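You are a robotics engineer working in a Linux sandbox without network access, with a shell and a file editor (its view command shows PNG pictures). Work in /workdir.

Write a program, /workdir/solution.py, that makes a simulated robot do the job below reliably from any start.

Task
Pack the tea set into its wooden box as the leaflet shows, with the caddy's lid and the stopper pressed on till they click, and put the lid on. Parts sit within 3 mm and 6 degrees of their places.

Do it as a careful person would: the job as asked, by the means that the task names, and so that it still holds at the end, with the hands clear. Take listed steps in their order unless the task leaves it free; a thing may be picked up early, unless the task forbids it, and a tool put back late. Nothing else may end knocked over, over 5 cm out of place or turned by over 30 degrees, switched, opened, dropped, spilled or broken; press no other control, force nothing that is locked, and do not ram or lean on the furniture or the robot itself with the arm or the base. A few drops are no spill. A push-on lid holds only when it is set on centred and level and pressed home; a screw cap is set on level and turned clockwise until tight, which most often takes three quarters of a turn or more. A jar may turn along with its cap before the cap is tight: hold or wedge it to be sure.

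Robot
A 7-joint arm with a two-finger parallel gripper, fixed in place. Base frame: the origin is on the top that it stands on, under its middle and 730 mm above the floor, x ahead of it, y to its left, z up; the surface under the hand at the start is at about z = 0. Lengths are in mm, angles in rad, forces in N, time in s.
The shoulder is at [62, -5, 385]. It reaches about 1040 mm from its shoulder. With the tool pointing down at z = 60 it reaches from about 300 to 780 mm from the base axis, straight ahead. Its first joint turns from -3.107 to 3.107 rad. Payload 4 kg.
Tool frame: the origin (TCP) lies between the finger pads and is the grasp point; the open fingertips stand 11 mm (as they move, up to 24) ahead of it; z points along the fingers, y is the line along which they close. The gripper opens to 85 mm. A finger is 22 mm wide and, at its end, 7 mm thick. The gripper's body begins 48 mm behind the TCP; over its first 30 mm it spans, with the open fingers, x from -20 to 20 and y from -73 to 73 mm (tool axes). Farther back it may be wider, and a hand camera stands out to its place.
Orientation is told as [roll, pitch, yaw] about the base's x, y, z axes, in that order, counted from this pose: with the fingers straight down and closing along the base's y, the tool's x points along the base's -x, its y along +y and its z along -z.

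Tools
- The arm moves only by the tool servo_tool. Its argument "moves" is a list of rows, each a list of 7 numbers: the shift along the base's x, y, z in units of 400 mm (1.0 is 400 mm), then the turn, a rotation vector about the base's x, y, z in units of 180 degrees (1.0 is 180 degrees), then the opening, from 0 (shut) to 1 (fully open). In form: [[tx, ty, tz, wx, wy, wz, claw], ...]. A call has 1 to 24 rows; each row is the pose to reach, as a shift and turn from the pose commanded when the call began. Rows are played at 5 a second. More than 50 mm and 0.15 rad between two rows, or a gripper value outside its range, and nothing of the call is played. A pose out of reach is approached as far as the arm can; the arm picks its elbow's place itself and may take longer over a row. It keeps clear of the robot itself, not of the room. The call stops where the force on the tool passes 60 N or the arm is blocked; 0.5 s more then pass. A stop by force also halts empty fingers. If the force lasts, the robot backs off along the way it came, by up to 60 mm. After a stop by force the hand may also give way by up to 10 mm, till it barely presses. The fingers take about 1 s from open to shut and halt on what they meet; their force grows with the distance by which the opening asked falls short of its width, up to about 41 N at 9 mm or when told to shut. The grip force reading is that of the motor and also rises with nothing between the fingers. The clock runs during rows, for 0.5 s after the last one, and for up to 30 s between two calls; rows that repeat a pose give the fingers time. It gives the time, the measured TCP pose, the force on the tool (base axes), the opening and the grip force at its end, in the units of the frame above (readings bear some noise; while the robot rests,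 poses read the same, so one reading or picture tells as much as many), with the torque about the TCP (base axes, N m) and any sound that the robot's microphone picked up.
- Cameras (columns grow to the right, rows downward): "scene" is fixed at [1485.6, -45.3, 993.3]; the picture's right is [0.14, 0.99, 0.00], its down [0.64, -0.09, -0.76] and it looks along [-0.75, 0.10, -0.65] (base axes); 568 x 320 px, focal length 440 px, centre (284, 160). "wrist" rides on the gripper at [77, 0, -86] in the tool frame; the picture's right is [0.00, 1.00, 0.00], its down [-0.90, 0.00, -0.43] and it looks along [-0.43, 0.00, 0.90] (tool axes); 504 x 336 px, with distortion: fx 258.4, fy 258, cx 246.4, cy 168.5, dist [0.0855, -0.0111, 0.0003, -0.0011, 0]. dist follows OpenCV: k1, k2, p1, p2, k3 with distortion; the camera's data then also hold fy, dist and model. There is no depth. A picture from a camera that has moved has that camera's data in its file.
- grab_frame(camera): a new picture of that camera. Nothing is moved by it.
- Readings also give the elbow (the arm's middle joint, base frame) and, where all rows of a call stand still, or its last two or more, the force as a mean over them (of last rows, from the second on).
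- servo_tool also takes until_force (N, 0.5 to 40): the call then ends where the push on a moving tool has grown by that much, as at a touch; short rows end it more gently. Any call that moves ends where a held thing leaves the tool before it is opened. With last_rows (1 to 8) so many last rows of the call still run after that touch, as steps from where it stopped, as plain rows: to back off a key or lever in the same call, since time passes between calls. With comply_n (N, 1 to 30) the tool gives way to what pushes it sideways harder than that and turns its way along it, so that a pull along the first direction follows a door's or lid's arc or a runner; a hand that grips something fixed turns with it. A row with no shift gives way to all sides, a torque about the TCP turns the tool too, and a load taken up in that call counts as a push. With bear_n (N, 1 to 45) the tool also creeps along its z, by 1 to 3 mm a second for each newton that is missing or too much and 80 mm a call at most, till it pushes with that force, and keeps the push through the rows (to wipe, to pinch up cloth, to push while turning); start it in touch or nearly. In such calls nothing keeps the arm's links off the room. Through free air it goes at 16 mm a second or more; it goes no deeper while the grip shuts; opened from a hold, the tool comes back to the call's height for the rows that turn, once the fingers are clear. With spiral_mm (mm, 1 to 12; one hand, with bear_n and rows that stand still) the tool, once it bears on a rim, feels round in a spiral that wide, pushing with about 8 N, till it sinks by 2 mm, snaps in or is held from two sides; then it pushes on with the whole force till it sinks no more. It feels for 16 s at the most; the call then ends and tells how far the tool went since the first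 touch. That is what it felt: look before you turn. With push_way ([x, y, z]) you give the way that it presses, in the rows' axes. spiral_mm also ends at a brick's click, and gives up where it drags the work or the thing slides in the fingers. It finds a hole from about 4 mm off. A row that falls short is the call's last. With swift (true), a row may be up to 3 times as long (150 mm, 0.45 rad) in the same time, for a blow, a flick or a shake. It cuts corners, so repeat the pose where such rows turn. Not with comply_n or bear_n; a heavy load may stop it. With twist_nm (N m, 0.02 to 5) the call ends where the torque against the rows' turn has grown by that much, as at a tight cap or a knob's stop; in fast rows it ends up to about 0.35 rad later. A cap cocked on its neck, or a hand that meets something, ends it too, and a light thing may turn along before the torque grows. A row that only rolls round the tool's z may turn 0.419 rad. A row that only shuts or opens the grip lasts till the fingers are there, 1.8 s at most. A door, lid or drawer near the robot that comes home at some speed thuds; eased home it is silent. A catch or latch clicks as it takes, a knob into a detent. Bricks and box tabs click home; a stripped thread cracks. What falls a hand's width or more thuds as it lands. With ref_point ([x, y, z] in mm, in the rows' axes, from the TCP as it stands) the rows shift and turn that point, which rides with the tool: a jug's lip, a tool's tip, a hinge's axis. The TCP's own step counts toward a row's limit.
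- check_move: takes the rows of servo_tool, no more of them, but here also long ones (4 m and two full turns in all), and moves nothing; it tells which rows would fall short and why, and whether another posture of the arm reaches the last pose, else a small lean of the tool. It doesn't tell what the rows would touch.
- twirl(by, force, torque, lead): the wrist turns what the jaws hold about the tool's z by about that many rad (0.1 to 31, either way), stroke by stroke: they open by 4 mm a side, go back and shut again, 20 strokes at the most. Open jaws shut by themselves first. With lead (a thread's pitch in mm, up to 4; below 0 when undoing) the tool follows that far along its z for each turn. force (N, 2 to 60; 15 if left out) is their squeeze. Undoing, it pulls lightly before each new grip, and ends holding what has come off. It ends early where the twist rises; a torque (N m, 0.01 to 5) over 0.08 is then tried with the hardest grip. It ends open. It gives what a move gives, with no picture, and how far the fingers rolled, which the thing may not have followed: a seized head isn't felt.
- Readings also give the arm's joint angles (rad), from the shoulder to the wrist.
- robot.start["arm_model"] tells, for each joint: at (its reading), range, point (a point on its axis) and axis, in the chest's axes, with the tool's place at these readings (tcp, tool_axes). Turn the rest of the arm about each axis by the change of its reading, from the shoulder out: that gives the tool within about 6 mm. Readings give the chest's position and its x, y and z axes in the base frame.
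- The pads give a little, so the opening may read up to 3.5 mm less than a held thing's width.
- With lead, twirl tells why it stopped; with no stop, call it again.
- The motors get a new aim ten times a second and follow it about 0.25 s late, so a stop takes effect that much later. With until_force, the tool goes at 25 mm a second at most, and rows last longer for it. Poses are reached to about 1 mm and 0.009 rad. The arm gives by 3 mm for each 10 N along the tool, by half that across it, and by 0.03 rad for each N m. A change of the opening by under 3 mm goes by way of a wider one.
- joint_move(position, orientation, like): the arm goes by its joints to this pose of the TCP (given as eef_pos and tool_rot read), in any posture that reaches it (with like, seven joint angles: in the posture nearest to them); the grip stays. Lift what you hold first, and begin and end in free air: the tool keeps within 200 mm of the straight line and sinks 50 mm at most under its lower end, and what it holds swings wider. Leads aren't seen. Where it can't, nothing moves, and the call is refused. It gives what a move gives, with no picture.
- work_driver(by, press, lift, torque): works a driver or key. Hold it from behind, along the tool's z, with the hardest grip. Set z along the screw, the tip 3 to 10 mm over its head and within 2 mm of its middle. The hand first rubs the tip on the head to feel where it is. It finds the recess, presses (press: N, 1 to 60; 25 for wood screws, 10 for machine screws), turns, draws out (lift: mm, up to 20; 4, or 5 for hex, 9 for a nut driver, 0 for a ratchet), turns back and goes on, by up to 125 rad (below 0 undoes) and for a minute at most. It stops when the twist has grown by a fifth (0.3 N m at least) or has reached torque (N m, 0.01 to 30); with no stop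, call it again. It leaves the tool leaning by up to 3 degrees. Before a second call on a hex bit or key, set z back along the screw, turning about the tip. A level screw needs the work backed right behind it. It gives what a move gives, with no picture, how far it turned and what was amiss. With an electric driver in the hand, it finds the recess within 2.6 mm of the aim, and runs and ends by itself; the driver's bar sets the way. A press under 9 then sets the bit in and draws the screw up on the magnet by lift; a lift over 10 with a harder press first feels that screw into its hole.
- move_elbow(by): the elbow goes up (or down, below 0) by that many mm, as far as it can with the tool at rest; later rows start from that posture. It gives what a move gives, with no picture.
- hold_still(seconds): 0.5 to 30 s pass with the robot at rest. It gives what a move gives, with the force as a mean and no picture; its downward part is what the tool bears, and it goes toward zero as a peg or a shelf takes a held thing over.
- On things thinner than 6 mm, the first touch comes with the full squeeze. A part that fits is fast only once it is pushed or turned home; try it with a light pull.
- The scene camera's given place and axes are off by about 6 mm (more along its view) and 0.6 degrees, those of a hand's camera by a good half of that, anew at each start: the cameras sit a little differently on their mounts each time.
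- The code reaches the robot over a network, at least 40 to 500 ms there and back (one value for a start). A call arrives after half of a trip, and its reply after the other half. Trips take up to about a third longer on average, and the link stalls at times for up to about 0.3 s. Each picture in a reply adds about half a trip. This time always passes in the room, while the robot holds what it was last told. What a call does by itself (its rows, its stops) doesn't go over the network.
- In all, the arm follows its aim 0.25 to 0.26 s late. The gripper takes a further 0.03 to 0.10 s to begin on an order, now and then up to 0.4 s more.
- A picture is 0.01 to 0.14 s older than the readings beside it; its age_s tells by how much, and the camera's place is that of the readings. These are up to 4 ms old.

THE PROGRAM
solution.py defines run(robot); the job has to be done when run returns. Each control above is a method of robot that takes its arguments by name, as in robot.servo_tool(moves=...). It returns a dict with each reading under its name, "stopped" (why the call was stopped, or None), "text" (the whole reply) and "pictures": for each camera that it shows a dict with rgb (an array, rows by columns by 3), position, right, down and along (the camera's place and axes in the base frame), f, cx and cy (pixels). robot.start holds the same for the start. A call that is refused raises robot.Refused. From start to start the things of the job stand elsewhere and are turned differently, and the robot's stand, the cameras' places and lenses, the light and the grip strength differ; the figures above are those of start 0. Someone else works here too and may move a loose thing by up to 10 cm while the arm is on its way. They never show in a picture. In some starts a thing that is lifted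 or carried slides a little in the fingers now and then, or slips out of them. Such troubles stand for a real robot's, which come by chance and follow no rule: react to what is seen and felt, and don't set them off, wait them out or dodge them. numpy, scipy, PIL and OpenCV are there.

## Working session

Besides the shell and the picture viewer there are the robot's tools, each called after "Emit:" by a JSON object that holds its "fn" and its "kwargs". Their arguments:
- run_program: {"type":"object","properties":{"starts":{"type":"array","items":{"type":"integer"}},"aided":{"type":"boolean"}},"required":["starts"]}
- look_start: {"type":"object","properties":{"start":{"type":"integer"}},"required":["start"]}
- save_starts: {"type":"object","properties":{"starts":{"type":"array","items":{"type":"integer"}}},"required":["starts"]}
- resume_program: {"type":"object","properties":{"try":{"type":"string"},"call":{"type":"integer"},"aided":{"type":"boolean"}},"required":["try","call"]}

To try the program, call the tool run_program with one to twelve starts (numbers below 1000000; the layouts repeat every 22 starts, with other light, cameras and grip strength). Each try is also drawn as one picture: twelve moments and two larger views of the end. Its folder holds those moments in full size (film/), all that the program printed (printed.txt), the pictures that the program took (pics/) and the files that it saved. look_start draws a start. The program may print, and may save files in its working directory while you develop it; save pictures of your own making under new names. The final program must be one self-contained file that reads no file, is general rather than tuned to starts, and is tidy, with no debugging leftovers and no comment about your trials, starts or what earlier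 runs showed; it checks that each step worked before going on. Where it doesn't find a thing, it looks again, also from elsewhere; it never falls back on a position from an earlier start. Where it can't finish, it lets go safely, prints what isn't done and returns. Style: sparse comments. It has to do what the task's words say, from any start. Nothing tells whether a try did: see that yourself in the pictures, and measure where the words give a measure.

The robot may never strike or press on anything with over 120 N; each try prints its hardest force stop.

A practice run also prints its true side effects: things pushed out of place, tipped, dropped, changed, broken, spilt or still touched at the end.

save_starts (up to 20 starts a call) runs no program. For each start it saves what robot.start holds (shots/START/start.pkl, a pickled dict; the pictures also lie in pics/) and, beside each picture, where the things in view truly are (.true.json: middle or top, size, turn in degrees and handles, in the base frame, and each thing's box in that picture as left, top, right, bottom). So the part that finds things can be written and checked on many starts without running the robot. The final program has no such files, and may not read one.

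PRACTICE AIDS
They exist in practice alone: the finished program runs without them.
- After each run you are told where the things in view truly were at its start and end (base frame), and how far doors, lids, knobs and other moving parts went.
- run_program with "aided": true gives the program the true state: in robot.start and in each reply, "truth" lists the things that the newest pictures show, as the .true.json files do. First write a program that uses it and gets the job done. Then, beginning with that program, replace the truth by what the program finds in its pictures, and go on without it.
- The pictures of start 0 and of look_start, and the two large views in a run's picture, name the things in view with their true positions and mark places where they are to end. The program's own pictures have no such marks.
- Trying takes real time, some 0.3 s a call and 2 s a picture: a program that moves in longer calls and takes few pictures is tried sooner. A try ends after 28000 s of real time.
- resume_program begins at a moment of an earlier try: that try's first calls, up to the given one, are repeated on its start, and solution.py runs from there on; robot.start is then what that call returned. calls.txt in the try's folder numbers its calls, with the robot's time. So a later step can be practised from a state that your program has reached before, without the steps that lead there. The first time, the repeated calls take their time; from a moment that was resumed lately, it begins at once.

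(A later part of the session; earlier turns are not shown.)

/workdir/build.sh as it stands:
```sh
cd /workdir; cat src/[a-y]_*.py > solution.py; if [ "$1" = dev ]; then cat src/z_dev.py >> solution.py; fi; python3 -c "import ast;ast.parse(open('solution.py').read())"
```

```bash
cd /workdir && sh build.sh dev && cat src/a_base.py src/b_shapes.py
```

```text
"""Packs the travelling tea set into its box, step by step as its leaflet shows.

All things are found by fitting their known outlines to the hand camera's pictures.
Poses are 4 x 4 matrices in the base frame; a part's origin is the middle of its foot.
"""
import copy
from collections import namedtuple
from contextlib import suppress

import cv2
import numpy as np
from scipy.spatial.transform import Rotation

PI = np.pi
UP = np.array([0.0, 0.0, 1.0])
RED_TRAY_FLOOR, SCOOP_RESTS = 4.0, 8.0


class Trouble(Exception):
    """A step did not work out this time."""


# ---------------------------------------------------------------- geometry

def shift(x=0.0, y=0.0, z=0.0):
    pose = np.eye(4)
    pose[:3, 3] = x, y, z
    return pose


def turn(x=0.0, y=0.0, z=0.0):
    pose = np.eye(4)
    pose[:3, :3] = cv2.Rodrigues(np.array([x, y, z], float))[0]
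    return pose


def inverse(pose):
    return np.linalg.inv(pose)


def apply(pose, points):
    return points @ pose[:3, :3].T + pose[:3, 3]


def rotvec(matrix):
    return Rotation.from_matrix(matrix[:3, :3]).as_rotvec()


def norm(vectors):
    return np.linalg.norm(vectors, axis=-1)


def unit(vectors):
    return vectors / (norm(vectors)[..., None] + 1e-12)


def wrap(angle):
    return (angle + PI) % (2 * PI) - PI


def yaw_of(pose):
    return np.arctan2(-pose[0, 1], pose[1, 1])


def lean_of(pose):
    return np.arccos(np.clip(pose[2, 2], -1, 1))


def raised(pose, height):
    return shift(z=height) @ pose


def nudged(pose, step):
    """The pose shifted by step[:3] and turned about its own origin by step[3:]."""
    result = turn(*step[3:6]) @ pose
    result[:3, 3] = pose[:3, 3] + step[:3]
    return result


def step_between(start, end):
    return np.r_[end[:3, 3] - start[:3, 3], rotvec(end[:3, :3] @ start[:3, :3].T)]


def segment(a, b, spacing=12.0):
    """Points along an edge, each as position and direction."""
    a, b = np.array(a, float), np.array(b, float)
    count = max(2, int(norm(b - a) / spacing))
    along = (np.arange(count)[:, None] + 0.5) / count
    return np.c_[a + along * (b - a), np.tile(unit(b - a), (count, 1))]


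def circle(radius, z, x=0.0, y=0.0, count=32):
    angle = np.arange(count) * 2 * PI / count
    cos, sin, zero = np.cos(angle), np.sin(angle), np.zeros(count)
    return np.c_[x + radius * cos, y + radius * sin, z + zero, -sin, cos, zero]


def rectangle(a, b, z, spacing=12.0):
    corners = [(-a, -b, z), (a, -b, z), (a, b, z), (-a, b, z)]
    return np.vstack([segment(corners[i - 1], corners[i], spacing) for i in range(4)])


def faces(edges, eye):
    """Which points of an anticlockwise level outline have their outer side toward the eye."""
    return (eye[0] - edges[:, 0]) * edges[:, 4] - (eye[1] - edges[:, 1]) * edges[:, 3] > 0


def block_distance(points, low, high):
    low, high = np.array(low, float), np.array(high, float)
    beyond = np.abs(points - (low + high) / 2) - (high - low) / 2
    return norm(np.maximum(beyond, 0)) + np.minimum(beyond.max(-1), 0)


def block_points(low, high, spacing):
    axes = [np.linspace(a, b, max(2, int(np.ceil((b - a) / spacing)) + 1)) for a, b in zip(low, high)]
    points = np.stack(np.meshgrid(*axes), -1).reshape(-1, 3)
    return points[block_distance(points, low, high) > -1e-6]


# ---------------------------------------------------------------- the things

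class Round:
    """A turned part. Its outline is given as (radius, height) from the foot up."""
    spins = True

    def __init__(self, name, outline, rings=(), hollow=None):
        self.name = name
        self.outline = np.array(outline, float)
        self.rings = rings
        self.hollow = hollow
        self.radius, self.height = self.outline.max(0)
        closed = np.vstack([(0, 0), self.outline, (0, self.height)])
        self.run = unit(np.diff(closed, axis=0))
        self.normal = np.c_[self.run[:, 1], -self.run[:, 0]]
        self.circles = [circle(r, z, count=int(np.clip(1.5 * r, 20, 48))) for r, z in self.outline]
        heights = np.linspace(0, self.height, int(self.height / 8) + 2)
        self.points = np.vstack([circle(self.radius_at(z), z, count=16)[:, :3] for z in heights])
        tipped = [turn(y=angle) @ shift(z=-self.height / 2) for angle in np.radians(np.arange(76, 105))]
        depths = [-apply(pose, np.vstack(self.circles)[:, :3])[:, 2].min() for pose in tipped]
        self.lying = raised(tipped[np.argmin(depths)], min(depths))

    def radius_at(self, z):
        return np.interp(z, self.outline[:, 1], self.outline[:, 0], left=0, right=0)

    def hides(self, points, eye):
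        steps = np.arange(1.5, self.height + 2 * self.radius, 2.0)
        ray = points[:, None] + steps[None, :, None] * unit(eye - points)[:, None]
        return (norm(ray[..., :2]) < self.radius_at(ray[..., 2]) - 0.3).any(1)

    def edges(self, eye):
        found = []
        for i, (ring, (radius, z)) in enumerate(zip(self.circles, self.outline)):
            sight = np.c_[ring[:, :2] @ eye[:2] / radius - radius, np.full(len(ring), eye[2] - z)]
            found.append(ring[(sight @ self.normal[i] > 0) != (sight @ self.normal[i + 1] > 0)])
        away, bearing = norm(eye[:2]) + 1e-6, np.arctan2(eye[1], eye[0])
        for i, (low, high) in enumerate(zip(self.outline, self.outline[1:]), 1):
            (out, up), (dr, dz) = self.normal[i], self.run[i]
            cos = (out * low[0] - up * (eye[2] - low[1])) / (out * away + 1e-9)
            if abs(cos) < 1:
                count = max(1, int(norm(high - low) * away / norm(eye) / 3))
                r, z = (low + (np.arange(count)[:, None] + 0.5) / count * (high - low)).T
                for angle in bearing + np.arccos(cos) * np.array([-1, 1]):
                    c, s = np.cos(angle), np.sin(angle)
                    found.append(np.c_[r * c, r * s, z, np.tile((dr * c, dr * s, dz), (count, 1))])
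        found += [circle(r, z, count=int(np.clip(1.5 * r, 16, 48))) for r, z in self.rings]
        found = np.vstack(found)
        return found[~self.hides(found[:, :3], eye)]

    def distance(self, points):
        r, z = norm(points[..., :2]), points[..., 2]
        level = np.clip(z, 0, self.height)
        side, end = r - self.radius_at(level), np.abs(z - level)
        if self.hollow is not None:
            inner = np.interp(level, *np.array(self.hollow).T[::-1], left=-50)
            side = np.maximum(side, inner - r)
        return np.where(end > 0, np.hypot(np.maximum(side, 0), end), side)


class Joinery:
    """A thing made of blocks, each given by two opposite corners."""
    spins = False
    blocks = ()

    def __init__(self):
        self.points = np.vstack([block_points(low, high, 20) for low, high in self.blocks])
        self.radius = norm(self.points[:, :2]).max()
        self.height = self.points[:, 2].max()

    def distance(self, points):
        return np.min([block_distance(points, low, high) for low, high in self.blocks], axis=0)


class Box(Joinery):
    """The name plate is on the -y side."""
    name = "box"
    RIM, LEDGE, LINING, FLOOR = 134.0, 100.0, 16.0, 8.0
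    WELLS = {"bowl": (-51, 0, 22.8), "napkin tube": (21, 44, 15.9),
             "gourd": (74, 38, 20.3), "whisk tube": (74, -38, 21.9)}
    blocks = [((-120, -85, 0), (120, 85, LINING)),
              ((-120, -85, 0), (-112, 85, RIM)), ((112, -85, 0), (120, 85, RIM)),
              ((-120, -85, 0), (120, -77, RIM)), ((-120, 77, 0), (120, 85, RIM)),
              ((-112, -77, 90), (-107, 77, LEDGE)), ((107, -77, 90), (112, 77, LEDGE))]

    def hides(self, points, eye):
        rise = (self.RIM - points[:, 2]) / (eye[2] - points[:, 2])
        crossing = points + rise[:, None] * (eye - points)
        inside = (np.abs(points[:, :2]) < (113, 78)).all(1) & (rise > 0)
        return inside & (np.abs(crossing[:, :2]) > (108, 74)).any(1)

    def edges(self, eye):
        found = [rectangle(119.8, 84.7, self.RIM), rectangle(112, 77, self.RIM)]
        for x, y, radius in self.WELLS.values():
            mouth, foot = (circle(radius, z, x, y, 20) for z in (self.LINING - 0.8, self.FLOOR + 1))
            found += [mouth[faces(mouth, eye)], foot[~faces(foot, eye)]]
        found = np.vstack(found)
        return found[~self.hides(found[:, :3], eye)]


class InnerTray(Joinery):
    """The ring for the incense case is on the -y side, the rests for the scoop on the +y side."""
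    name = "inner tray"
    RING, RESTS, FLOOR, NOTCH = -39.0, 38.0, 4.0, 11.0
    blocks = [((-111, -76, 0), (111, 76, FLOOR)), ((-111, -6, 0), (111, 6, 25)),
              ((-111, -76, 0), (-107, 76, 25)), ((107, -76, 0), (111, 76, 25)),
              ((-111, -76, 0), (111, -72, 25)), ((-111, 72, 0), (111, 76, 25)),
              ((-49, 27, 0), (-41, 49, 15)), ((41, 27, 0), (49, 49, 15))]

    def edges(self, eye):
        outer, inner = rectangle(110.6, 75.6, 25), rectangle(106.8, 71.8, 25)
        bar = np.vstack([segment((-100, -5.6, 24.7), (100, -5.6, 24.7)),
                         segment((100, 5.6, 24.7), (-100, 5.6, 24.7))])
        rings = [circle(radius, 6.0, y=self.RING, count=24) for radius in (20.9, 24.1)]
        return np.vstack([outer, inner, bar] + rings)


class BoxLid(Joinery):
    name = "box lid"
    PLUG, TOP = 6.0, 13.0
    blocks = [((-120, -85, PLUG), (120, 85, TOP)), ((-111, -76, 0), (111, 76, PLUG)),
              ((-12, -12, TOP), (12, 12, 33))]
    knob = Round("knob", [(13.8, 0), (13.8, 16), (11, 20)])

    def edges(self, eye):
        top, under = rectangle(119.3, 84.3, self.TOP), rectangle(119.3, 84.3, self.PLUG + 1.2)
        knob = self.knob.edges(eye - self.TOP * UP) + (0, 0, self.TOP, 0, 0, 0)
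        return np.vstack([top[~faces(top, eye)], under[faces(under, eye)], knob])


class Scoop(Joinery):
    """The upturned tip is at +x."""
    name = "scoop"
    blocks = [((-81, -4, 0), (62, 4, 3)), ((62, -5, 0), (82, 5, 9))]

    def edges(self, eye):
        found = [segment((-81, -4, 2), (-81, 4, 2), 2), segment((82, -5, 7.5), (82, 5, 7.5), 2)]
        found += [segment((x, -3.5, 3), (x, 3.5, 3), 2) for x in (-10.5, -7.5)]
        for side in (-1, 1):
            z = 0.5 if side * eye[1] > 4 else 2.7
            found += [segment((-80, 4 * side, z), (60, 4 * side, z), 6),
                      segment((63, 5 * side, z), (81, 5 * side, z + 5.5), 5)]
        return np.vstack(found)


class Leaflet(Joinery):
    """A card on an easel; it faces -y."""
    name = "leaflet"
    blocks = [((-212, -97 + 25 * i, 0), (212, 97, 44.5 * (i + 1))) for i in range(6)]

    def edges(self, eye):
        corners = [(-210, -97, 6), (210, -97, 6), (210, 57, 263), (-210, 57, 263)]
        return np.vstack([segment(corners[i - 1], corners[i], 20) for i in range(4)])


class RedTray(Joinery):
    """Only its rim and its fittings count as blocks."""

    def __init__(self, name, a, b, fittings=()):
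        self.name, self.half = name, (a, b)
        self.blocks = [((-a, -b, 0), (6 - a, b, 14)), ((a - 6, -b, 0), (a, b, 14)),
                       ((-a, -b, 0), (a, 6 - b, 14)), ((-a, b - 6, 0), (a, b, 14)), *fittings]
        super().__init__()

    def edges(self, eye):
        a, b = self.half
        top, foot = rectangle(a - 0.3, b - 0.3, 12.3, 15), rectangle(a - 6.5, b - 6.5, RED_TRAY_FLOOR, 30)
        return np.vstack([top, foot[~faces(foot, eye)]])


class Stand(Joinery):
    """The robot's own plate, column and pole."""
    name = "stand"
    blocks = [((-115, -125, 62), (112, 232, 102)), ((-110, -110, 0), (110, 110, 62)),
              ((5, -55, 0), (115, 55, 440)), ((-105, 145, 0), (-35, 215, 900))]


BOX, TRAY, LID, SCOOP, LEAFLET, STAND = Box(), InnerTray(), BoxLid(), Scoop(), Leaflet(), Stand()
LID_TRAY = RedTray("lid tray", 140, 190)
# The rests for the scoop are at its +y end, a small ring is at the other.
UTENSIL_TRAY = RedTray("utensil tray", 140, 170, [((-49, 118, 0), (-41, 142, 15)), ((41, 118, 0), (49, 142, 15)),
                                                  ((85, -125, 0), (105, -105, 14))])
BOWL = Round("bowl", [(22, 0), (22, 8), (33, 11), (42.4, 20.4), (48.3, 32.2), (50.4, 46), (50.9, 62.5)],
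             rings=[(47.3, 62.6), (50.9, 62.6)], hollow=[(20, 11), (32, 15), (40, 23), (45, 34), (47, 46), (47.3, 62)])
CADDY = Round("caddy", [(19, 0), (24.2, 4.8), (25.8, 14), (25.9, 30), (23.1, 30.1), (23, 41.8)], rings=[(21, 41.9)])
CADDY_LID = Round("caddy lid", [(25.3, 0), (25.1, 12.7), (23.8, 17.1), (17.4, 19.3), (5.4, 20.3)])
NAPKIN = Round("napkin tube", [(14.8, 0), (15, 45.5), (12, 45.6), (12, 50), (5, 52)],
               rings=[(15.2, 20.1), (15.2, 31.8), (15, 45.6)])
GOURD = Round("gourd", [(19.2, 0), (19.5, 8), (21.8, 14), (22.5, 20), (20.9, 27), (16.5, 34), (11.1, 38.8),
                        (15.3, 43.8), (16, 49), (14.6, 54), (10.5, 59), (10.5, 63.2)],
              rings=[(6.3, 63.3), (10.5, 63.3)])
STOPPER = Round("stopper", [(5.4, 0), (5.5, 6.9), (9.4, 7), (9.4, 21.6), (6.6, 24.7)], rings=[(9.5, 21.5), (9.6, 12.2), (9.6, 14.2)])
TUBE = Round("whisk tube", [(20.7, 0), (20.9, 57.8)], rings=[(17.9, 57.9)], hollow=[(18, 3), (18, 58)])
WHISK = Round("whisk", [(12, 0), (16, 4.6), (16.6, 12), (15.2, 24), (11.1, 38), (9.3, 47), (9, 85.2)],
              rings=[(9, 85.3)])
INCENSE = Round("incense case", [(18.7, 0), (19.9, 2), (20, 12.7), (17.4, 15.8), (8, 17)], rings=[(20.1, 12.5)])
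```

```bash
cd /workdir && cat src/c_view.py src/d_find.py
```

```text
# ---------------------------------------------------------------- the hand

MOUNT = shift(76.8, 0, -86.5) @ turn(y=np.radians(-25.5)) @ turn(z=PI / 2)
FULL_OPENING = 85.0


def tip_ahead(width):
    """How far the fingertips stand ahead of the TCP; they swing on 57.5 mm links."""
    return np.sqrt(57.5 ** 2 - (width / 2 - 5.7) ** 2) - 33.0


def finger_parts(width):
    """One finger as convex pieces, each a cloud of points in the tool frame."""
    pad, tip = width / 2, tip_ahead(width)
    swing = np.arcsin(37 / 57.5) - np.arcsin((pad - 5.7) / 57.5) - 0.119
    knuckle = (30.6 + 31.7 * np.cos(swing), -83.5 + 31.7 * np.sin(swing))
    inner, outer = (pad + 7.5, tip - 44.5), (pad + 25.5, tip - 51)

    def link(a, b, half_width, radius):
        rod = np.array([(0, *a), (0, *b)])
        rod = rod[0] + np.linspace(0, 1, 5)[:, None] * (rod[1] - rod[0])
        ring = circle(radius, 0, count=6)[:, [2, 0, 1]]
        return np.vstack([(rod[:, None] + ring + (x, 0, 0)).reshape(-1, 3) for x in (-half_width, half_width)])

    return [block_points((-11, pad, tip - 37.5), (11, pad + 7, tip), 7.5),
            link((pad + 7.5, tip - 21), inner, 7.5, 6), link((pad + 8, tip - 33), outer, 7.5, 6),
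            link(outer, knuckle, 13.5, 6), link(inner, (13.2, -77.5), 19.5, 6)]


def hand_points(width):
    finger = np.vstack(finger_parts(width))
    body = [block_points((-20, -43, -95), (20, 43, -62), 20), block_points((55, -15, -115), (93, 15, -81), 20),
            block_points((-55, -18, -128), (-20, 18, -83), 18), block_points((30, -48, -175), (78, 48, -135), 25)]
    body += [circle(42, z, count=12)[:, :3] for z in (-110, -140, -170, -200)]
    body += [circle(55, z, count=10)[:, :3] for z in (-240, -280, -320, -360)]
    return np.vstack([finger, finger * (1, -1, 1)] + body)


# ---------------------------------------------------------------- pictures

class View:
    """A picture with its camera. `error` is how the camera sits off its given place."""

    def __init__(self, picture, width=None, error=np.eye(4)):
        self.image = cv2.GaussianBlur(picture["rgb"].astype(np.float32), (0, 0), 0.6)
        self.roots = np.sqrt(self.image + 10)
        red, green, blue = cv2.split(np.log(self.image + 12))
        self.hues = cv2.merge([red - green, blue - green, (red + green + blue) / 3])
        self.size = np.array(self.image.shape[1::-1])
        self.focal = np.array([picture["f"], picture.get("fy", picture["f"])])
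        self.centre = np.array([picture["cx"], picture["cy"]])
        self.dist = np.array(picture.get("dist", np.zeros(5)), float)
        self.given = shift(*picture["position"])
        axes = np.column_stack([picture["right"], picture["down"], picture["along"]])
        self.given[:3, :3] = Rotation.from_matrix(axes).as_matrix()
        self.tool = self.given @ inverse(MOUNT)
        self.width = width
        self.correct(error)

    def correct(self, error):
        self.pose = self.given @ error
        self.eye = self.pose[:3, 3]
        self.clear = np.zeros(self.image.shape[:2], np.uint8)
        self.clear[4:-4, 4:-4] = 1
        if self.width is not None:
            for piece in finger_parts(self.width):
                for side in (-1, 1):
                    self.cover(apply(self.tool, piece * (1, side, 1)))

    def cover(self, points):
        """Marks what a convex thing hides."""
        local = (points - self.eye) @ self.pose[:3, :3]
        local[:, 2] = np.maximum(local[:, 2], 10)
        hull = cv2.convexHull(np.round(self.pixels(local)).astype(np.int32))
        cv2.fillConvexPoly(self.clear, hull, 0)
        cv2.polylines(self.clear, [hull], True, 0, 7)

    def without(self, clouds):
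        """The same picture with these things masked."""
        view = copy.copy(self)
        view.clear = self.clear.copy()
        for points in clouds:
            view.cover(points)
        return view

    def pixels(self, local):
        depth = np.maximum(local[..., 2], 1e-3)
        x, y = np.clip(local[..., 0] / depth, -1.8, 1.8), np.clip(local[..., 1] / depth, -1.8, 1.8)
        k1, k2, p1, p2, k3 = self.dist
        r2 = x * x + y * y
        gain = 1 + r2 * (k1 + r2 * (k2 + r2 * k3))
        return self.centre + self.focal * np.stack([x * gain + 2 * p1 * x * y + p2 * (r2 + 2 * x * x),
                                                    y * gain + 2 * p2 * x * y + p1 * (r2 + 2 * y * y)], -1)

    def project(self, points):
        return self.pixels((points - self.eye) @ self.pose[:3, :3])

    @staticmethod
    def sample(pixels, image):
        return cv2.remap(image, pixels.astype(np.float32), None, cv2.INTER_LINEAR)

    def shows(self, pixels):
        column, row = np.moveaxis(np.clip(np.round(pixels), 0, self.size - 1).astype(int), -1, 0)
        return self.clear[row, column] > 0

    def share(self, shape, pose):
        """How much of the shape is in view."""
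        return self.shows(self.project(apply(pose, shape.points))).mean()

    def outline(self, shape, pose):
        """The shape's edge points in view, with their pixels and the edges' normals there."""
        edges = shape.edges(apply(inverse(pose), self.eye))
        points = apply(pose, edges[:, :3])
        pixels = self.project(points)
        along = unit(self.project(points + 0.2 * edges[:, 3:] @ pose[:3, :3].T) - pixels)
        seen = self.shows(pixels)
        return points[seen], pixels[seen], along[seen, ::-1] * (1, -1)

    def nearest_edges(self, pixels, normals, reach):
        """For each pixel, how far along its normal the picture's edge lies, and how strong it is."""
        steps = np.arange(-reach - 1, reach + 1.01, 0.5)
        line = pixels[:, None] + steps[None, :, None] * normals[:, None]
        sideways = (normals[:, ::-1] * (1, -1))[:, None]
        colour = sum(self.sample(line + k * sideways, self.roots) for k in (-1, 0, 1)) / 3
        slope, steps = norm(colour[:, 2:] - colour[:, :-2]), steps[1:-1]
        peak = (slope[:, 1:-1] >= slope[:, :-2]) & (slope[:, 1:-1] > slope[:, 2:])
        rows = np.arange(len(pixels))
        best = np.argmax(peak * slope[:, 1:-1] * np.exp(-0.7 * (steps[1:-1] / reach) ** 2), 1) + 1
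        before, top, after = slope[rows, best - 1], slope[rows, best], slope[rows, best + 1]
        between = 0.25 * (before - after) / np.minimum(before - 2 * top + after, -1e-6)
        return steps[best] + np.clip(between, -0.5, 0.5), top * peak[rows, best - 1]


def edge_evidence(view, shape, pose, reach):
    """Offsets of the picture's edges from the shape's, their weights, and how motion changes them."""
    points, pixels, normals = view.outline(shape, pose)
    if not len(points):
        return points, np.zeros(0), np.zeros(0), np.zeros((0, 3))
    offsets, strength = view.nearest_edges(pixels, normals, reach)
    gradient = np.stack([((view.project(points + 0.1 * axis) - pixels) * normals).sum(1) * 10
                         for axis in np.eye(3)], 1)
    return points, offsets, np.clip((strength - 0.1) / 0.5, 0, 1), gradient


def robust_solve(jacobian, offsets, weights, scale, slack, moved):
    """Least squares that discounts outliers and keeps moved + step within about slack."""
    step = np.zeros(len(slack))
    for _ in range(5):
        w = weights / (1 + ((offsets - jacobian @ step) / scale) ** 2) / 1.5
        step = np.linalg.solve((jacobian.T * w) @ jacobian + np.diag(slack ** -2.0),
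                               (jacobian.T * w) @ offsets - moved / slack ** 2)
    return step


def fit(views, shape, pose, slack, axes=None, reaches=(5, 3.5, 2.5, 1.5, 1.5)):
    """Refines a pose. Slack is its uncertainty along and about the given axes (else level ones at its foot).

    Also gives the share of the outline that the pictures bear out.
    """
    axes = shift(*pose[:3, 3]) if axes is None else axes
    slack, moved, start = np.array(slack, float), np.zeros(6), inverse(axes) @ pose
    for reach in reaches:
        evidence = [edge_evidence(view, shape, pose, reach) for view in views]
        points, offsets, weights, gradient = (np.concatenate(column) for column in zip(*evidence))
        if len(points) < 8:
            return pose, 0.0
        gradient, lever = gradient @ axes[:3, :3], apply(inverse(axes), points) - moved[:3]
        jacobian = np.c_[gradient, np.cross(lever, gradient)]
        step = robust_solve(jacobian, offsets, weights, 0.3 * reach, slack, moved)
        moved = moved + step
        pose = axes @ nudged(np.eye(4), moved) @ start
    return pose, float(np.mean(np.sqrt(weights) * (np.abs(offsets - jacobian @ step) < 1)))


def edge_scores(view, shape, poses):
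    """For many poses of like aspect: how much of the outline lies on edges, and how much is in view."""
    edges = shape.edges(apply(inverse(poses[0]), view.eye))
    edges = edges[::len(edges) // 120 + 1]
    turned = poses[:, :3, :3].transpose(0, 2, 1)
    points = edges[:, :3] @ turned + poses[:, None, :3, 3]
    pixels = view.project(points)
    along = 1.5 * unit(view.project(points + 0.2 * edges[:, 3:] @ turned) - pixels)
    across, lengthwise = (norm(view.sample(pixels + way, view.roots) - view.sample(pixels - way, view.roots))
                          for way in (along[..., ::-1] * (1, -1), along))
    seen = view.shows(pixels)
    return (np.tanh(np.maximum(across - lengthwise, 0)) * seen).sum(1), seen.sum(1)


def seek(views, shape, pose, spans, slack, axes=None, spacing=1.5):
    """Like fit, but first tries all over a range of poses; spans are its half widths."""
    axes = shift(*pose[:3, 3]) if axes is None else axes
    lever = norm(apply(inverse(axes) @ pose, shape.points)).mean()
    sizes = spacing / np.array([1, 1, 1, lever, lever, lever])
    counts = np.round(np.array(spans) / sizes)
    cells = np.stack(np.meshgrid(*[np.arange(-n, n + 1) for n in counts]), -1).reshape(-1, 6)
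    cells = cells[np.argsort(norm(cells))]
    motions = np.tile(np.eye(4), (len(cells), 1, 1))
    motions[:, :3, :3] = Rotation.from_rotvec(cells[:, 3:] * sizes[3:]).as_matrix()
    motions[:, :3, 3] = cells[:, :3] * sizes[:3]
    poses = axes @ motions @ inverse(axes) @ pose
    met, seen = np.sum([edge_scores(view, shape, poses) for view in views], 0)
    scores = met / (seen + 0.2 * seen.max() + 1)
    found = [fit(views, shape, pose, slack, axes)]
    for _ in range(4):
        best = np.argmax(scores)
        other, support = fit(views, shape, poses[best], slack, axes @ motions[best])
        found.append((other, support - 0.05))
        scores[norm(cells - cells[best]) < 2.5] = -1
    return max(found, key=lambda result: result[1])


def calibrate(views, box):
    """Finds the box's pose together with the error of the camera's mount."""
    slack = np.array([20, 20, 0.2, 1e-4, 1e-4, 0.2, 4, 4, 4, 0.01, 0.01, 0.01])
    error, moved = inverse(views[0].given) @ views[0].pose, np.zeros(12)
    for reach in (9, 7, 5, 3.5, 2.5, 1.5, 1.5, 1.5):
        rows = []
        for view in views:
            points, offsets, weights, gradient = edge_evidence(view, BOX, box, reach)
            axes = view.pose[:3, :3]
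            rows.append(np.c_[offsets, weights, gradient, np.cross(points - box[:3, 3], gradient),
                              -gradient @ axes, -np.cross(points - view.eye, gradient) @ axes])
        rows = np.vstack(rows)
        step = robust_solve(rows[:, 2:], rows[:, 0], rows[:, 1], 0.3 * reach, slack, moved)
        box, error, moved = nudged(box, step), error @ nudged(np.eye(4), step[6:]), moved + step
        for view in views:
            view.correct(error)
    return box, error, float(np.mean((rows[:, 1] > 0) & (np.abs(rows[:, 0]) < 1)))


# ---------------------------------------------------------------- finding things

# Log ratios red/green and blue/green, and log brightness, all against the table's; then their spreads.
COLOURS = {
    "table": ((0, 0, 0), (0.07, 0.07, 0.5)), "salmon": ((0.52, -0.18, 0), (0.12, 0.1, 0.4)),
    "tea": ((-0.08, -0.6, 0), (0.14, 0.25, 0.5)), "black": ((0.22, 0.04, -1.2), (0.13, 0.1, 0.5)),
    "white": ((0.16, 0.1, 0.45), (0.08, 0.08, 0.3)), "green": ((-0.22, -0.12, -0.35), (0.11, 0.1, 0.45)),
    "straw": ((0.28, -0.3, 0.2), (0.11, 0.14, 0.35)), "brown": ((0.6, -0.15, -1.3), (0.2, 0.15, 0.55)),
    "yellow": ((0.25, -0.8, 0.2), (0.13, 0.35, 0.4)), "purple": ((0.34, 0.42, -0.3), (0.12, 0.14, 0.6)),
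    "pale": ((0.27, -0.1, 0.25), (0.08, 0.1, 0.35)), "wood": ((0.38, -0.2, 0.15), (0.12, 0.14, 0.35)),
    "red": ((0.9, 0.03, -0.5), (0.4, 0.13, 0.6)), "tines": ((0.3, -0.24, -0.45), (0.13, 0.12, 0.4)),
}


def table_hue(views):
    """The table is the greenest of the large surfaces."""
    seen = np.vstack([view.hues[view.clear > 0][::13] for view in views])
    seen = seen[(seen[:, 1] > -0.35) & (seen[:, 1] < 0.15) & (seen[:, 2] > 4.2)]
    return np.median(seen[np.abs(seen[:, 0] - np.percentile(seen[:, 0], 12)) < 0.05], axis=0)


def area(a, b=None, border=None, x=0.0, y=0.0):
    """Points on a disc or rectangle; with a border (from, to), on a band that far outside it."""
    reach = max(a, b or 0) + (border[1] if border else 0)
    points = np.stack(np.meshgrid(*[np.linspace(-reach, reach, int(reach) * 2 + 1)] * 2), -1).reshape(-1, 2)
    outside = norm(points) - a if b is None else (np.abs(points) - (a, b)).max(1)
    low, high = border or (-np.inf, 0)
    points = points[(outside >= low) & (outside <= high)]
    return points[::len(points) // 6000 * 2 + 1] + (x, y)


def spot(colour, z, a, b=None, border=(6, 14), weight=1.0, **place):
    """A patch of colour that stands out from what is around it."""
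    return [(colour, z, area(a, b, **place), weight), (colour, z, area(a, b, border, **place), -weight)]


def red_tray_marks(a, b):
    return spot("red", 10, a, b, weight=0.5) + [("red", 10, area(a, b, (-12, 0)), 0.5),
                                                ("table", 10, area(a, b, (-14, -2)), -0.5)]


# Each mark is a colour, a height over the foot, the points that it covers and a weight. The plainest things come first.
MARKS = {
    BOX: spot("purple", 16, 112, 77, (10, 40)) + [("wood", 134, area(112, 77, (0, 8)), 0.6),
                                                  ("wood", 134, area(112, 77, (14, 26)), -0.6)],
    LEAFLET: [("white", z, area(205, 8, y=0.59 * z - 99), 0.4) for z in (15, 130, 250)]
    + [("table", 5, area(211, 97, (4, 24)), 0.6), ("table", 5, area(211, 97, (-24, -4)), -0.6)],
    LID: spot("wood", 13, 118, 83) + [("wood", 27, area(12), -0.3)],
    TRAY: spot("pale", 17, 109, 74),
    UTENSIL_TRAY: red_tray_marks(*UTENSIL_TRAY.half),
    LID_TRAY: red_tray_marks(*LID_TRAY.half),
    BOWL: spot("salmon", 43, 42, border=(14, 26)),
    CADDY: spot("tea", 41, 17),
    INCENSE: spot("yellow", 13, 17),
    GOURD: spot("green", 22, 18, border=(12, 20)),
    TUBE: spot("brown", 36, 17, border=(12, 20)),
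    CADDY_LID: spot("black", 14, 23, border=(8, 15)),
    NAPKIN: spot("white", 47, 11, border=(12, 20)),
    SCOOP: spot("straw", 3, 78, 3, (4, 10)),
    WHISK: spot("straw", 83, 7, weight=0.5) + spot("tines", 18, 13, border=(10, 18), weight=0.7),
    STOPPER: spot("straw", 15, 7, border=(9, 17)),
}


class Chart:
    """Pictures laid onto level planes, where a colour stays in place only at its true height."""

    def __init__(self, views, table, centre, reach, cell):
        self.views, self.table, self.cell, self.level = views, table, cell, centre[2]
        self.size = int(reach / cell / 4 + 1) * 8
        self.corner = np.array(centre[:2]) - (self.size - 1) / 2 * cell
        knots = (np.arange(self.size // 8) * 8 + 3.5) * cell
        self.knots = np.stack(np.meshgrid(knots, knots), -1) + self.corner

    def layer(self, colour, z):
        """How much each cell looks like the colour, over the pictures that show it."""
        mean, spread = np.array(COLOURS[colour], np.float32)
        mean, points = mean + self.table, np.dstack([self.knots, np.full(self.knots.shape[:2], self.level + z)])
        total = np.zeros((self.size, self.size, 2), np.float32)
        for view in self.views:
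            likeness = np.exp(-0.5 * ((view.hues - mean) ** 2 @ spread ** -2))
            pixels = cv2.resize(view.project(points), (self.size, self.size))
            total += view.sample(pixels, np.dstack([likeness * view.clear, view.clear]).astype(np.float32))
        return total[..., 0] / (total[..., 1] + 0.4)

    def matches(self, shape, count):
        """The best (score, x, y, yaw) for the shape's marks."""
        marks = MARKS[shape]
        layers = {key: self.layer(*key) for key in {mark[:2] for mark in marks}}
        half = int(max(norm(mark[2]).max() for mark in marks) / self.cell) + 2
        bins = (np.arange(2 * half + 2) - half - 0.5) * self.cell
        yaws = [0.0] if shape.spins else np.radians(np.arange(0, 360 if shape is LEAFLET else 180, 4))
        scores, best_yaw = np.full((self.size, self.size), -9.0), np.zeros((self.size, self.size))
        for yaw in yaws:
            kernels = dict.fromkeys(layers, 0.0)
            for colour, z, points, weight in marks:
                x, y = turn(z=yaw)[:2, :2] @ points.T
                kernels[colour, z] = kernels[colour, z] + np.histogram2d(y, x, (bins, bins))[0] * weight / len(x)
            score = sum(cv2.filter2D(layers[key], -1, kernels[key], borderType=cv2.BORDER_CONSTANT) for key in layers)
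            best_yaw[score > scores] = yaw
            scores = np.maximum(scores, score)
        around = (int(2 * (shape.radius + 50) / self.cell),) * 2
        on_table = cv2.blur(sum(self.layer(colour, 0) for colour in ("table", "red", "purple")), around)
        scores *= np.clip(0.3 + 5 * on_table, 0, 1)
        found = []
        for _ in range(count):
            row, column = np.unravel_index(np.argmax(scores), scores.shape)
            found.append((scores[row, column], *(self.corner + self.cell * np.array([column, row])), best_yaw[row, column]))
            cv2.circle(scores, (int(column), int(row)), int(max(25, 0.6 * shape.radius) / self.cell), -9, -1)
        return found


def find(shape, views, table, centre, reach, rest):
    """The likeliest (merit, pose) of the shape around the centre, the best first; rest gives its foot's height."""
    chart = Chart(views, table, centre, reach, 6 if shape.radius > 90 else 3)
    span = 18 if shape is LEAFLET else 6
    found = []
    for score, x, y, yaw in chart.matches(shape, 4):
        if score < 0.08 or np.hypot(x, y) > 1050:
            continue
        for flip in (0, PI) if shape in (BOX, TRAY, SCOOP, LEAFLET) else (0,):
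            pose = shift(x, y, rest(shape, np.array([x, y, 0]))) @ turn(z=yaw + flip)
            nearest = sorted(views, key=lambda view: norm(view.eye - pose[:3, 3]) / (view.share(shape, pose) + 0.01))
            pose, support = seek(nearest[:4], shape, pose, (span, span, 0, 0, 0, 0 if shape.spins else 0.04),
                                 (5, 5, 0.5, 1e-3, 1e-3, 0.05), spacing=span / 3)
            found.append((score + support, pose))
    return sorted(found, key=lambda result: -result[0])


def stances(part, spot):
    """The ways in which a round part can rest at a spot: upright, on its side, or upside down."""
    return ([spot], [spot @ turn(z=yaw) @ part.lying for yaw in np.arange(18) * PI / 9],
            [spot @ shift(z=part.height) @ turn(y=PI)])
```

```bash
cd /workdir && cat src/e_arm.py src/z_dev.py
```

```text
# ---------------------------------------------------------------- the arm

SHOULDER = np.array([61.0, 0.0, 385.0])
UPPER_ARM, FOREARM, WRIST_TO_TCP = 420.8, 314.3, 309.5
NEAREST, FARTHEST = 247.0, 731.0
JOINT_AXES = np.array([(0, 0, 1), (0, 1, 0), (0, 0, -1), (0, 1, 0), (0, 0, -1), (0, 1, 0), (0, 0, -1)], float)
WRIST_LIMITS = np.array([3.05, 2.04, 3.05])
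FINGERS_DOWN = np.diag([-1.0, 1.0, -1.0])


def hand(heading, tilt):
    """The hand points down, tilted toward the heading; its camera is on that side."""
    return turn(z=heading) @ turn(y=-tilt) @ turn(x=PI)


def aimed_at(target, distance, heading, tilt):
    """The hand's pose with the target in the middle of its picture."""
    pose = hand(heading, tilt)
    pose[:3, 3] = target - apply(pose @ MOUNT, distance * UP)
    return pose


def heading_of(pose):
    return wrap(yaw_of(pose) + PI)


def wrist_of(pose):
    return pose[:3, 3] - WRIST_TO_TCP * pose[:3, 2]


def bearing_of(point):
    return np.arctan2(point[1] - SHOULDER[1], point[0] - SHOULDER[0])


def twist_of(pose):
    """The hand's heading, counted from the arm's bearing."""
    return wrap(heading_of(pose) - bearing_of(wrist_of(pose)))


def reach_margin(pose):
    arm = wrist_of(pose) - SHOULDER
    return min(norm(arm * (1, 1, arm[2] > 0)) - NEAREST, FARTHEST - norm(arm))


def within_reach(pose, margin=6.0):
    """The pose, drawn in or pushed out at its height as far as the arm needs; the upper arm keeps leaning out."""
    arm = wrist_of(pose) - SHOULDER
    low, high = (np.sqrt(max(d ** 2 - arm[2] ** 2, 200.0 ** 2)) for d in (NEAREST + margin, FARTHEST - margin))
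    low = max(low, 0.15 * UPPER_ARM + np.sqrt(max(0, FOREARM ** 2 - (UPPER_ARM - arm[2]) ** 2)))
    out = norm(arm[:2])
    return shift(*(arm[:2] / out * (np.clip(out, low, high) - out))) @ pose


def postures(pose):
    """The two sets of joint angles that reach the pose with the elbow on top, the easier first."""
    arm = wrist_of(pose) - SHOULDER
    span = np.clip(norm(arm), NEAREST, FARTHEST)
    elbow = np.arccos((span ** 2 - UPPER_ARM ** 2 - FOREARM ** 2) / (2 * UPPER_ARM * FOREARM))
    shoulder = np.arctan2(norm(arm[:2]), arm[2]) - np.arcsin(FOREARM * np.sin(elbow) / span)
    base = np.arctan2(arm[1], arm[0])
    rest = (turn(z=base) @ turn(y=shoulder + elbow)).T[:3, :3] @ pose[:3, :3] @ turn(z=PI)[:3, :3]
    roll, bend = np.arctan2(-rest[1, 2], rest[0, 2]), np.arccos(np.clip(rest[2, 2], -1, 1))
    spin = np.arctan2(-rest[2, 1], -rest[2, 0])
    both = [np.array([base, shoulder, 0, elbow, wrap(roll + k * PI), bend * (1 - 2 * k), wrap(spin + k * PI)])
            for k in (0, 1)]
    return sorted(both, key=lambda joints: (cramp(joints), abs(joints[4])))


def wrist_room(joints):
    return np.min(WRIST_LIMITS - np.abs(joints[4:]))


def cramp(joints):
    """0 for an easy posture; 1 or more where a joint is at its limit or wound up."""
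    return max(0, 1 - wrist_room(joints) / 0.3, (abs(joints[4]) - 1.7) / 0.9, abs(joints[2]) - 1.2)


def frames_at(joints):
    """The frame before each joint and, last, the tool's pose."""
    frames = [shift(*SHOULDER)]
    for axis, link, angle in zip(JOINT_AXES, (0, UPPER_ARM, 0, FOREARM, 0, WRIST_TO_TCP, 0), joints):
        frames.append(frames[-1] @ turn(*axis * angle) @ shift(z=link))
    return np.array(frames[:-1] + [frames[-1] @ turn(z=PI)])


def elbow_swing(joints):
    """How far the elbow has swung down sideways, about the line from the shoulder to the wrist."""
    elbow, wrist = frames_at(joints)[[2, 4], :3, 3] - SHOULDER
    out, top = (unit(way - unit(wrist) * (unit(wrist) @ way)) for way in (elbow, UP))
    return np.arccos(np.clip(out @ top, -1, 1))


def strain(joints):
    return max(cramp(joints), (elbow_swing(joints) - 0.7) / 0.5)


def foresee(joints, path, lift):
    """The postures along a path. The arm takes the least joint steps; lift draws its elbow toward the top."""
    scale = np.array([300, 300, 300, 1, 1, 1])
    for pose in path:
        for pull in (lift, 0):
            frames = frames_at(joints)
            axes = (frames[:7, :3, :3] @ JOINT_AXES[:, :, None])[..., 0]
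            jacobian = (np.c_[np.cross(axes, frames[7, :3, 3] - frames[:7, :3, 3]), axes] / scale).T
            solver = jacobian.T @ np.linalg.inv(jacobian @ jacobian.T + 4e-4 * np.eye(6))
            upward = pull * np.sin(joints[1]) * -np.eye(7)[1]
            joints = joints + upward + solver @ (step_between(frames[7], pose) / scale - jacobian @ upward)
        yield joints


def stations(pose, twist):
    """The pose turned in line with the arm; then that and the pose itself moved to where the wrist turns freely.

    Each comes with its twist.
    """
    wrist = wrist_of(pose)
    bearing, tilt = bearing_of(wrist), np.arctan2(pose[2, 0], -pose[2, 2])
    free = np.array([SHOULDER[0] + 540 * np.cos(bearing), 540 * np.sin(bearing), max(590, pose[2, 3] + 290)])
    eased = np.clip(tilt, -0.5, 0.5)
    return [(shift(*place) @ hand(bearing + angle, slant) @ shift(z=WRIST_TO_TCP), angle)
            for place, angle, slant in ((wrist, 0, tilt), (free, 0, eased), (free, twist, eased))]


def straight(start, end, spacing=20.0):
    step = step_between(start, end)
    count = int(max(1, np.ceil(norm(step[:3]) / spacing), np.ceil(norm(step[3:]) / 0.1)))
    return [nudged(start, step * (i + 1) / count) for i in range(count)]


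def swing(start, end, twist):
    """A path on which the wrist circles the base while the hand's twist changes by that much."""
    a, b = wrist_of(start), wrist_of(end)
    spin = twist + bearing_of(b) - bearing_of(a)
    out = norm((a - SHOULDER)[:2]), norm((b - SHOULDER)[:2])
    bend = rotvec((turn(z=-spin) @ end)[:3, :3] @ start[:3, :3].T)
    length = abs(bearing_of(b) - bearing_of(a)) * max(out) + abs(out[1] - out[0]) + abs(b[2] - a[2])
    count = int(max(length / 25, (abs(spin) + norm(bend)) / 0.1)) + 1
    path = []
    for share in np.arange(1, count + 1) / count:
        pose = turn(z=spin * share) @ turn(*bend * share) @ start
        bearing = bearing_of(a) + share * (bearing_of(b) - bearing_of(a))
        radial = (out[0] + share * (out[1] - out[0])) * np.array([np.cos(bearing), np.sin(bearing)])
        pose[:2, 3] = SHOULDER[:2] + radial + WRIST_TO_TCP * pose[:2, 2]
        pose[2, 3] = start[2, 3] + share * (end[2, 3] - start[2, 3])
        path.append(pose)
    return path


def crossing(start, end, twists, detour):
    """A swing from start to end; a detour tells at which ends the hand turns in line on its way by the stations."""
    stops = [(start, twists[0]), (end, twists[1])]
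    if detour:
        out, back = (stations(*stop)[:2] if in_line else stations(*stop)[2:] for stop, in_line in zip(stops, detour))
        stops[1:1] = out + back[::-1]
    return [pose for (a, first), (b, last) in zip(stops, stops[1:]) for pose in swing(a, b, last - first)]


def paced(start, path, stride, slowest):
    """The path cut into rows of about stride mm, with a gentle start and end."""
    poses = [start] + list(path)
    steps = [step_between(a, b) for a, b in zip(poses, poses[1:])]
    marks = np.r_[0, np.cumsum([max(norm(s[:3]), 330 * norm(s[3:]), 1e-6) for s in steps])]
    rows, at = [], 0.0
    while at < marks[-1]:
        at = min(marks[-1], at + min(stride, slowest + at, slowest + 0.4 * (marks[-1] - at)))
        i = min(np.searchsorted(marks, at), len(steps)) - 1
        rows.append(nudged(poses[i], steps[i] * (at - marks[i]) / (marks[i + 1] - marks[i])))
    return rows


class Arm:
    def __init__(self, robot):
        self.robot = robot
        self.reading = robot.start
        self.bias = np.zeros(6)
        self.camera_error = np.eye(4)
        self.opening = FULL_OPENING
        self.clicked = False
        self.aim = self.pose

    @property
    def pose(self):
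        pose = shift(*self.reading["eef_pos"])
        pose[:3, :3] = Rotation.from_euler("xyz", self.reading["tool_rot"]).as_matrix() @ FINGERS_DOWN
        return nudged(pose, self.bias)

    @property
    def width(self):
        return float(np.clip(self.reading["gripper_width"], 0, FULL_OPENING))

    @property
    def force(self):
        return np.array(self.reading.get("mean force", self.reading["contact_force"]), float)

    @property
    def joints(self):
        return np.array(self.reading["joint angles"], float)

    def rows(self, poses):
        rows, last = [], np.zeros(3)
        for pose in poses:
            step = step_between(self.aim, pose)
            spin = min((step[3:], step[3:] - 2 * PI * unit(step[3:])), key=lambda s: norm(s - last))
            rows.append([*map(float, step[:3] / 400), *map(float, spin / PI), self.opening / FULL_OPENING])
            last = spin
        return rows

    def play(self, poses, **options):
        """Plays the rows; tells whether a touch that was asked for ended them."""
        for first in range(0, len(poses), 21):
            part = poses[first:first + 21]
            try:
                self.reading = self.robot.servo_tool(moves=self.rows(part), **options)
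            except self.robot.Refused as refusal:
                raise Trouble(f"a move was refused ({refusal})")
            heard = " ".join(line for line in self.reading["text"].splitlines() if line.startswith("heard"))
            if any(sound in heard for sound in ("click", "snap", "pop")):
                self.clicked = max(heard.rfind("click"), heard.rfind("snap")) > heard.rfind("pop")
            stopped, off = self.reading["stopped"], step_between(part[-1], self.pose)
            self.aim = part[-1]
            if stopped or norm(off[:3]) > 16 or norm(off[3:]) > 0.06:
                self.aim = self.pose
                if "as was asked" in str(stopped):
                    return True
                raise Trouble(f"a move was cut short ({stopped or 'out of reach'})")
        return False

    def follow(self, path, stride=42.0, slowest=8.0):
        self.play(paced(self.aim, path, stride, slowest))

    def cruise(self, path):
        """Follows a long path in legs and keeps the elbow on top; gives up where it stays low."""
        turning = sum(norm(step_between(a, b)[3:]) for a, b in zip(path, path[1:]))
        for leg in np.array_split(path, int(turning / 1.8) + 1):
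            if elbow_swing(self.joints) > 1.2:
                return False
            self.follow(leg)
            if elbow_swing(self.joints) > 0.3:
                with suppress(self.robot.Refused):
                    self.reading = self.robot.move_elbow(by=300)
        return True

    def feel(self, goal, stride=5.0, force=3.0):
        """Goes straight toward the goal; tells whether something stopped it twice at one place."""
        last = None
        for _ in range(10):
            if not self.play(straight(self.aim, goal, stride), until_force=force):
                return False
            if last is not None and norm(self.pose[:3, 3] - goal[:3, 3]) > last - 0.7:
                break
            last = norm(self.pose[:3, 3] - goal[:3, 3])
        return True

    def settle(self, goal, tolerance=0.5, angle=0.01, tries=5):
        """Corrects the aim until the measured pose is at the goal."""
        for _ in range(tries):
            off = step_between(self.pose, goal)
            if norm(off[:2]) < tolerance and abs(off[2]) < 1.2 and norm(off[3:]) < angle:
                break
            self.follow([nudged(self.aim, 0.8 * off)])
        self.aim = self.pose

    def set_opening(self, opening):
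        self.opening = float(np.clip(opening, 0, FULL_OPENING))
        self.play([self.aim] * 3)

    def can_follow(self, path):
        picks = np.unique(np.linspace(0, len(path) - 1, 24).round().astype(int))
        try:
            return "fall short" not in self.robot.check_move(moves=self.rows([path[i] for i in picks]))["text"]
        except self.robot.Refused:
            return False

    def move_by_joints(self, line):
        """Goes along a line of postures, in pieces so short that the tool strays little."""
        for piece in np.array_split(line, len(line) // 10 + 1):
            goal = frames_at(piece[-1])[7]
            angles = Rotation.from_matrix(goal[:3, :3] @ FINGERS_DOWN).as_euler("xyz")
            try:
                self.reading = self.robot.joint_move(position=goal[:3, 3].tolist(), orientation=angles.tolist(),
                                                     like=piece[-1].tolist())
            except self.robot.Refused:
                continue
            log("      joints", self.joints, piece[-1])
            self.aim = self.pose
            if self.reading["stopped"]:
                raise Trouble(f"a move was cut short ({self.reading['stopped']})")
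        if norm(step_between(self.aim, goal)[:3]) > 20:
            raise Trouble("the arm finds no way there")

    def look(self):
        """A picture from the hand; its camera's place also sharpens the pose readings."""
        view = View(self.robot.grab_frame(camera="wrist")["pictures"]["wrist"], self.width, self.camera_error)
        before = self.pose
        self.bias = self.bias + step_between(before, view.tool)
        self.aim = nudged(self.aim, step_between(before, self.pose))
        return view




import pickle, traceback, sys, time
np.set_printoptions(precision=2, suppress=True, linewidth=200)
NAMES = {BOX: "wooden tea set box", CADDY: "black lacquer caddy", NAPKIN: "blue and white napkin tube", TRAY: "pale inner tray",
         GOURD: "green sweets gourd", TUBE: "brown whisk tube", BOWL: "travel tea bowl", WHISK: "small bamboo whisk", SCOOP: "bamboo tea scoop",
         LID: "wooden box lid", INCENSE: "yellow incense case", CADDY_LID: "black caddy lid", STOPPER: "straw stopper",
         UTENSIL_TRAY: "red utensil tray", LEAFLET: "tea set leaflet", LID_TRAY: "red lid tray"}
KEPT = []
TRUTH = {}
def truth_poses(truth):
    T = {t["name"]: t for t in truth}
    return {s: shift(*T[n]["centre"][:2], T[n]["foot_top_z"][0]) @ turn(z=np.radians(T[n]["yaw"])) for s, n in NAMES.items() if n in T}
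def keep(self, views, part, pose, tag):
    t = TRUTH.get(NAMES[part])
    for view in views:
        KEPT.append(dict(pic=view.picture, width=view.width, error=self.arm.camera_error, part=part.name, pose=pose, tag=tag, truth=dict(TRUTH), time=self.arm.reading["time_s"]))
    if t and tag in ("hand", "track", "stance") and part is not BOX:
        c = apply(pose, np.array([0, 0, part.height / 2]))
        log("      truth-est", np.array(t["centre"]) - c, "tilt", t["tilt"], round(np.degrees(lean_of(pose)), 1))
Lookout.keep = keep
_init = View.__init__
def init(self, picture, *a):
    _init(self, picture, *a); self.picture = dict(picture)
View.__init__ = init
LIMIT = 2300
LOG = open("log.txt", "w")
class Spy:
    def __init__(self, robot): self.robot = robot; self.time = 0; self.calls = 0; self.q3 = 1000
    def __getattr__(self, name):
        f = getattr(self.robot, name)
        if name not in ("servo_tool", "grab_frame", "check_move", "joint_move", "move_elbow"): return f
        def call(**k):
            self.calls += 1
            try: r = f(**k)
            except self.robot.Refused as e:
                log("      REFUSED", name, str(e)[:200]); raise
            self.time = r.get("time_s", self.time)
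            TRUTH.update({t["name"]: t for t in r.get("truth", [])})
            if "heard" in r["text"]: log("      HEARD", [l for l in r["text"].splitlines() if "heard" in l])
            if r.get("stopped") and "as was asked" not in r["stopped"]: log("      STOP", r["stopped"][:90], r.get("contact_force"), r.get("eef_pos"), r.get("joint angles"), r.get("elbow"))
            if "elbow" in r and self.calls > 3:
                self.q3 = min(self.q3, r["elbow"][2])
                if r["elbow"][2] < 480: log("      ELBOW", r["elbow"], r["joint angles"])
            if self.time > LIMIT: raise RuntimeError("dev time limit")
            return r
        return call
_run, _print = run, print
def run(robot):
    global log, print
    import faulthandler
    faulthandler.dump_traceback_later(4500, exit=True)
    robot = Spy(robot)
    def log(*w): _print(f"[{robot.time:.0f} #{robot.calls}]", *[round(float(x), 2) if isinstance(x, float) else x for x in w], file=LOG, flush=True)
    def print(*w): log("PRINT", *w); _print(f"[{robot.time:.0f}]", *w)
    try:
        _run(robot)
    except Exception:
        traceback.print_exc(file=sys.stdout)
    log("cpu", time.process_time(), "lowest elbow", robot.q3)
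    pickle.dump(KEPT, open("kept.pkl", "wb"))
```

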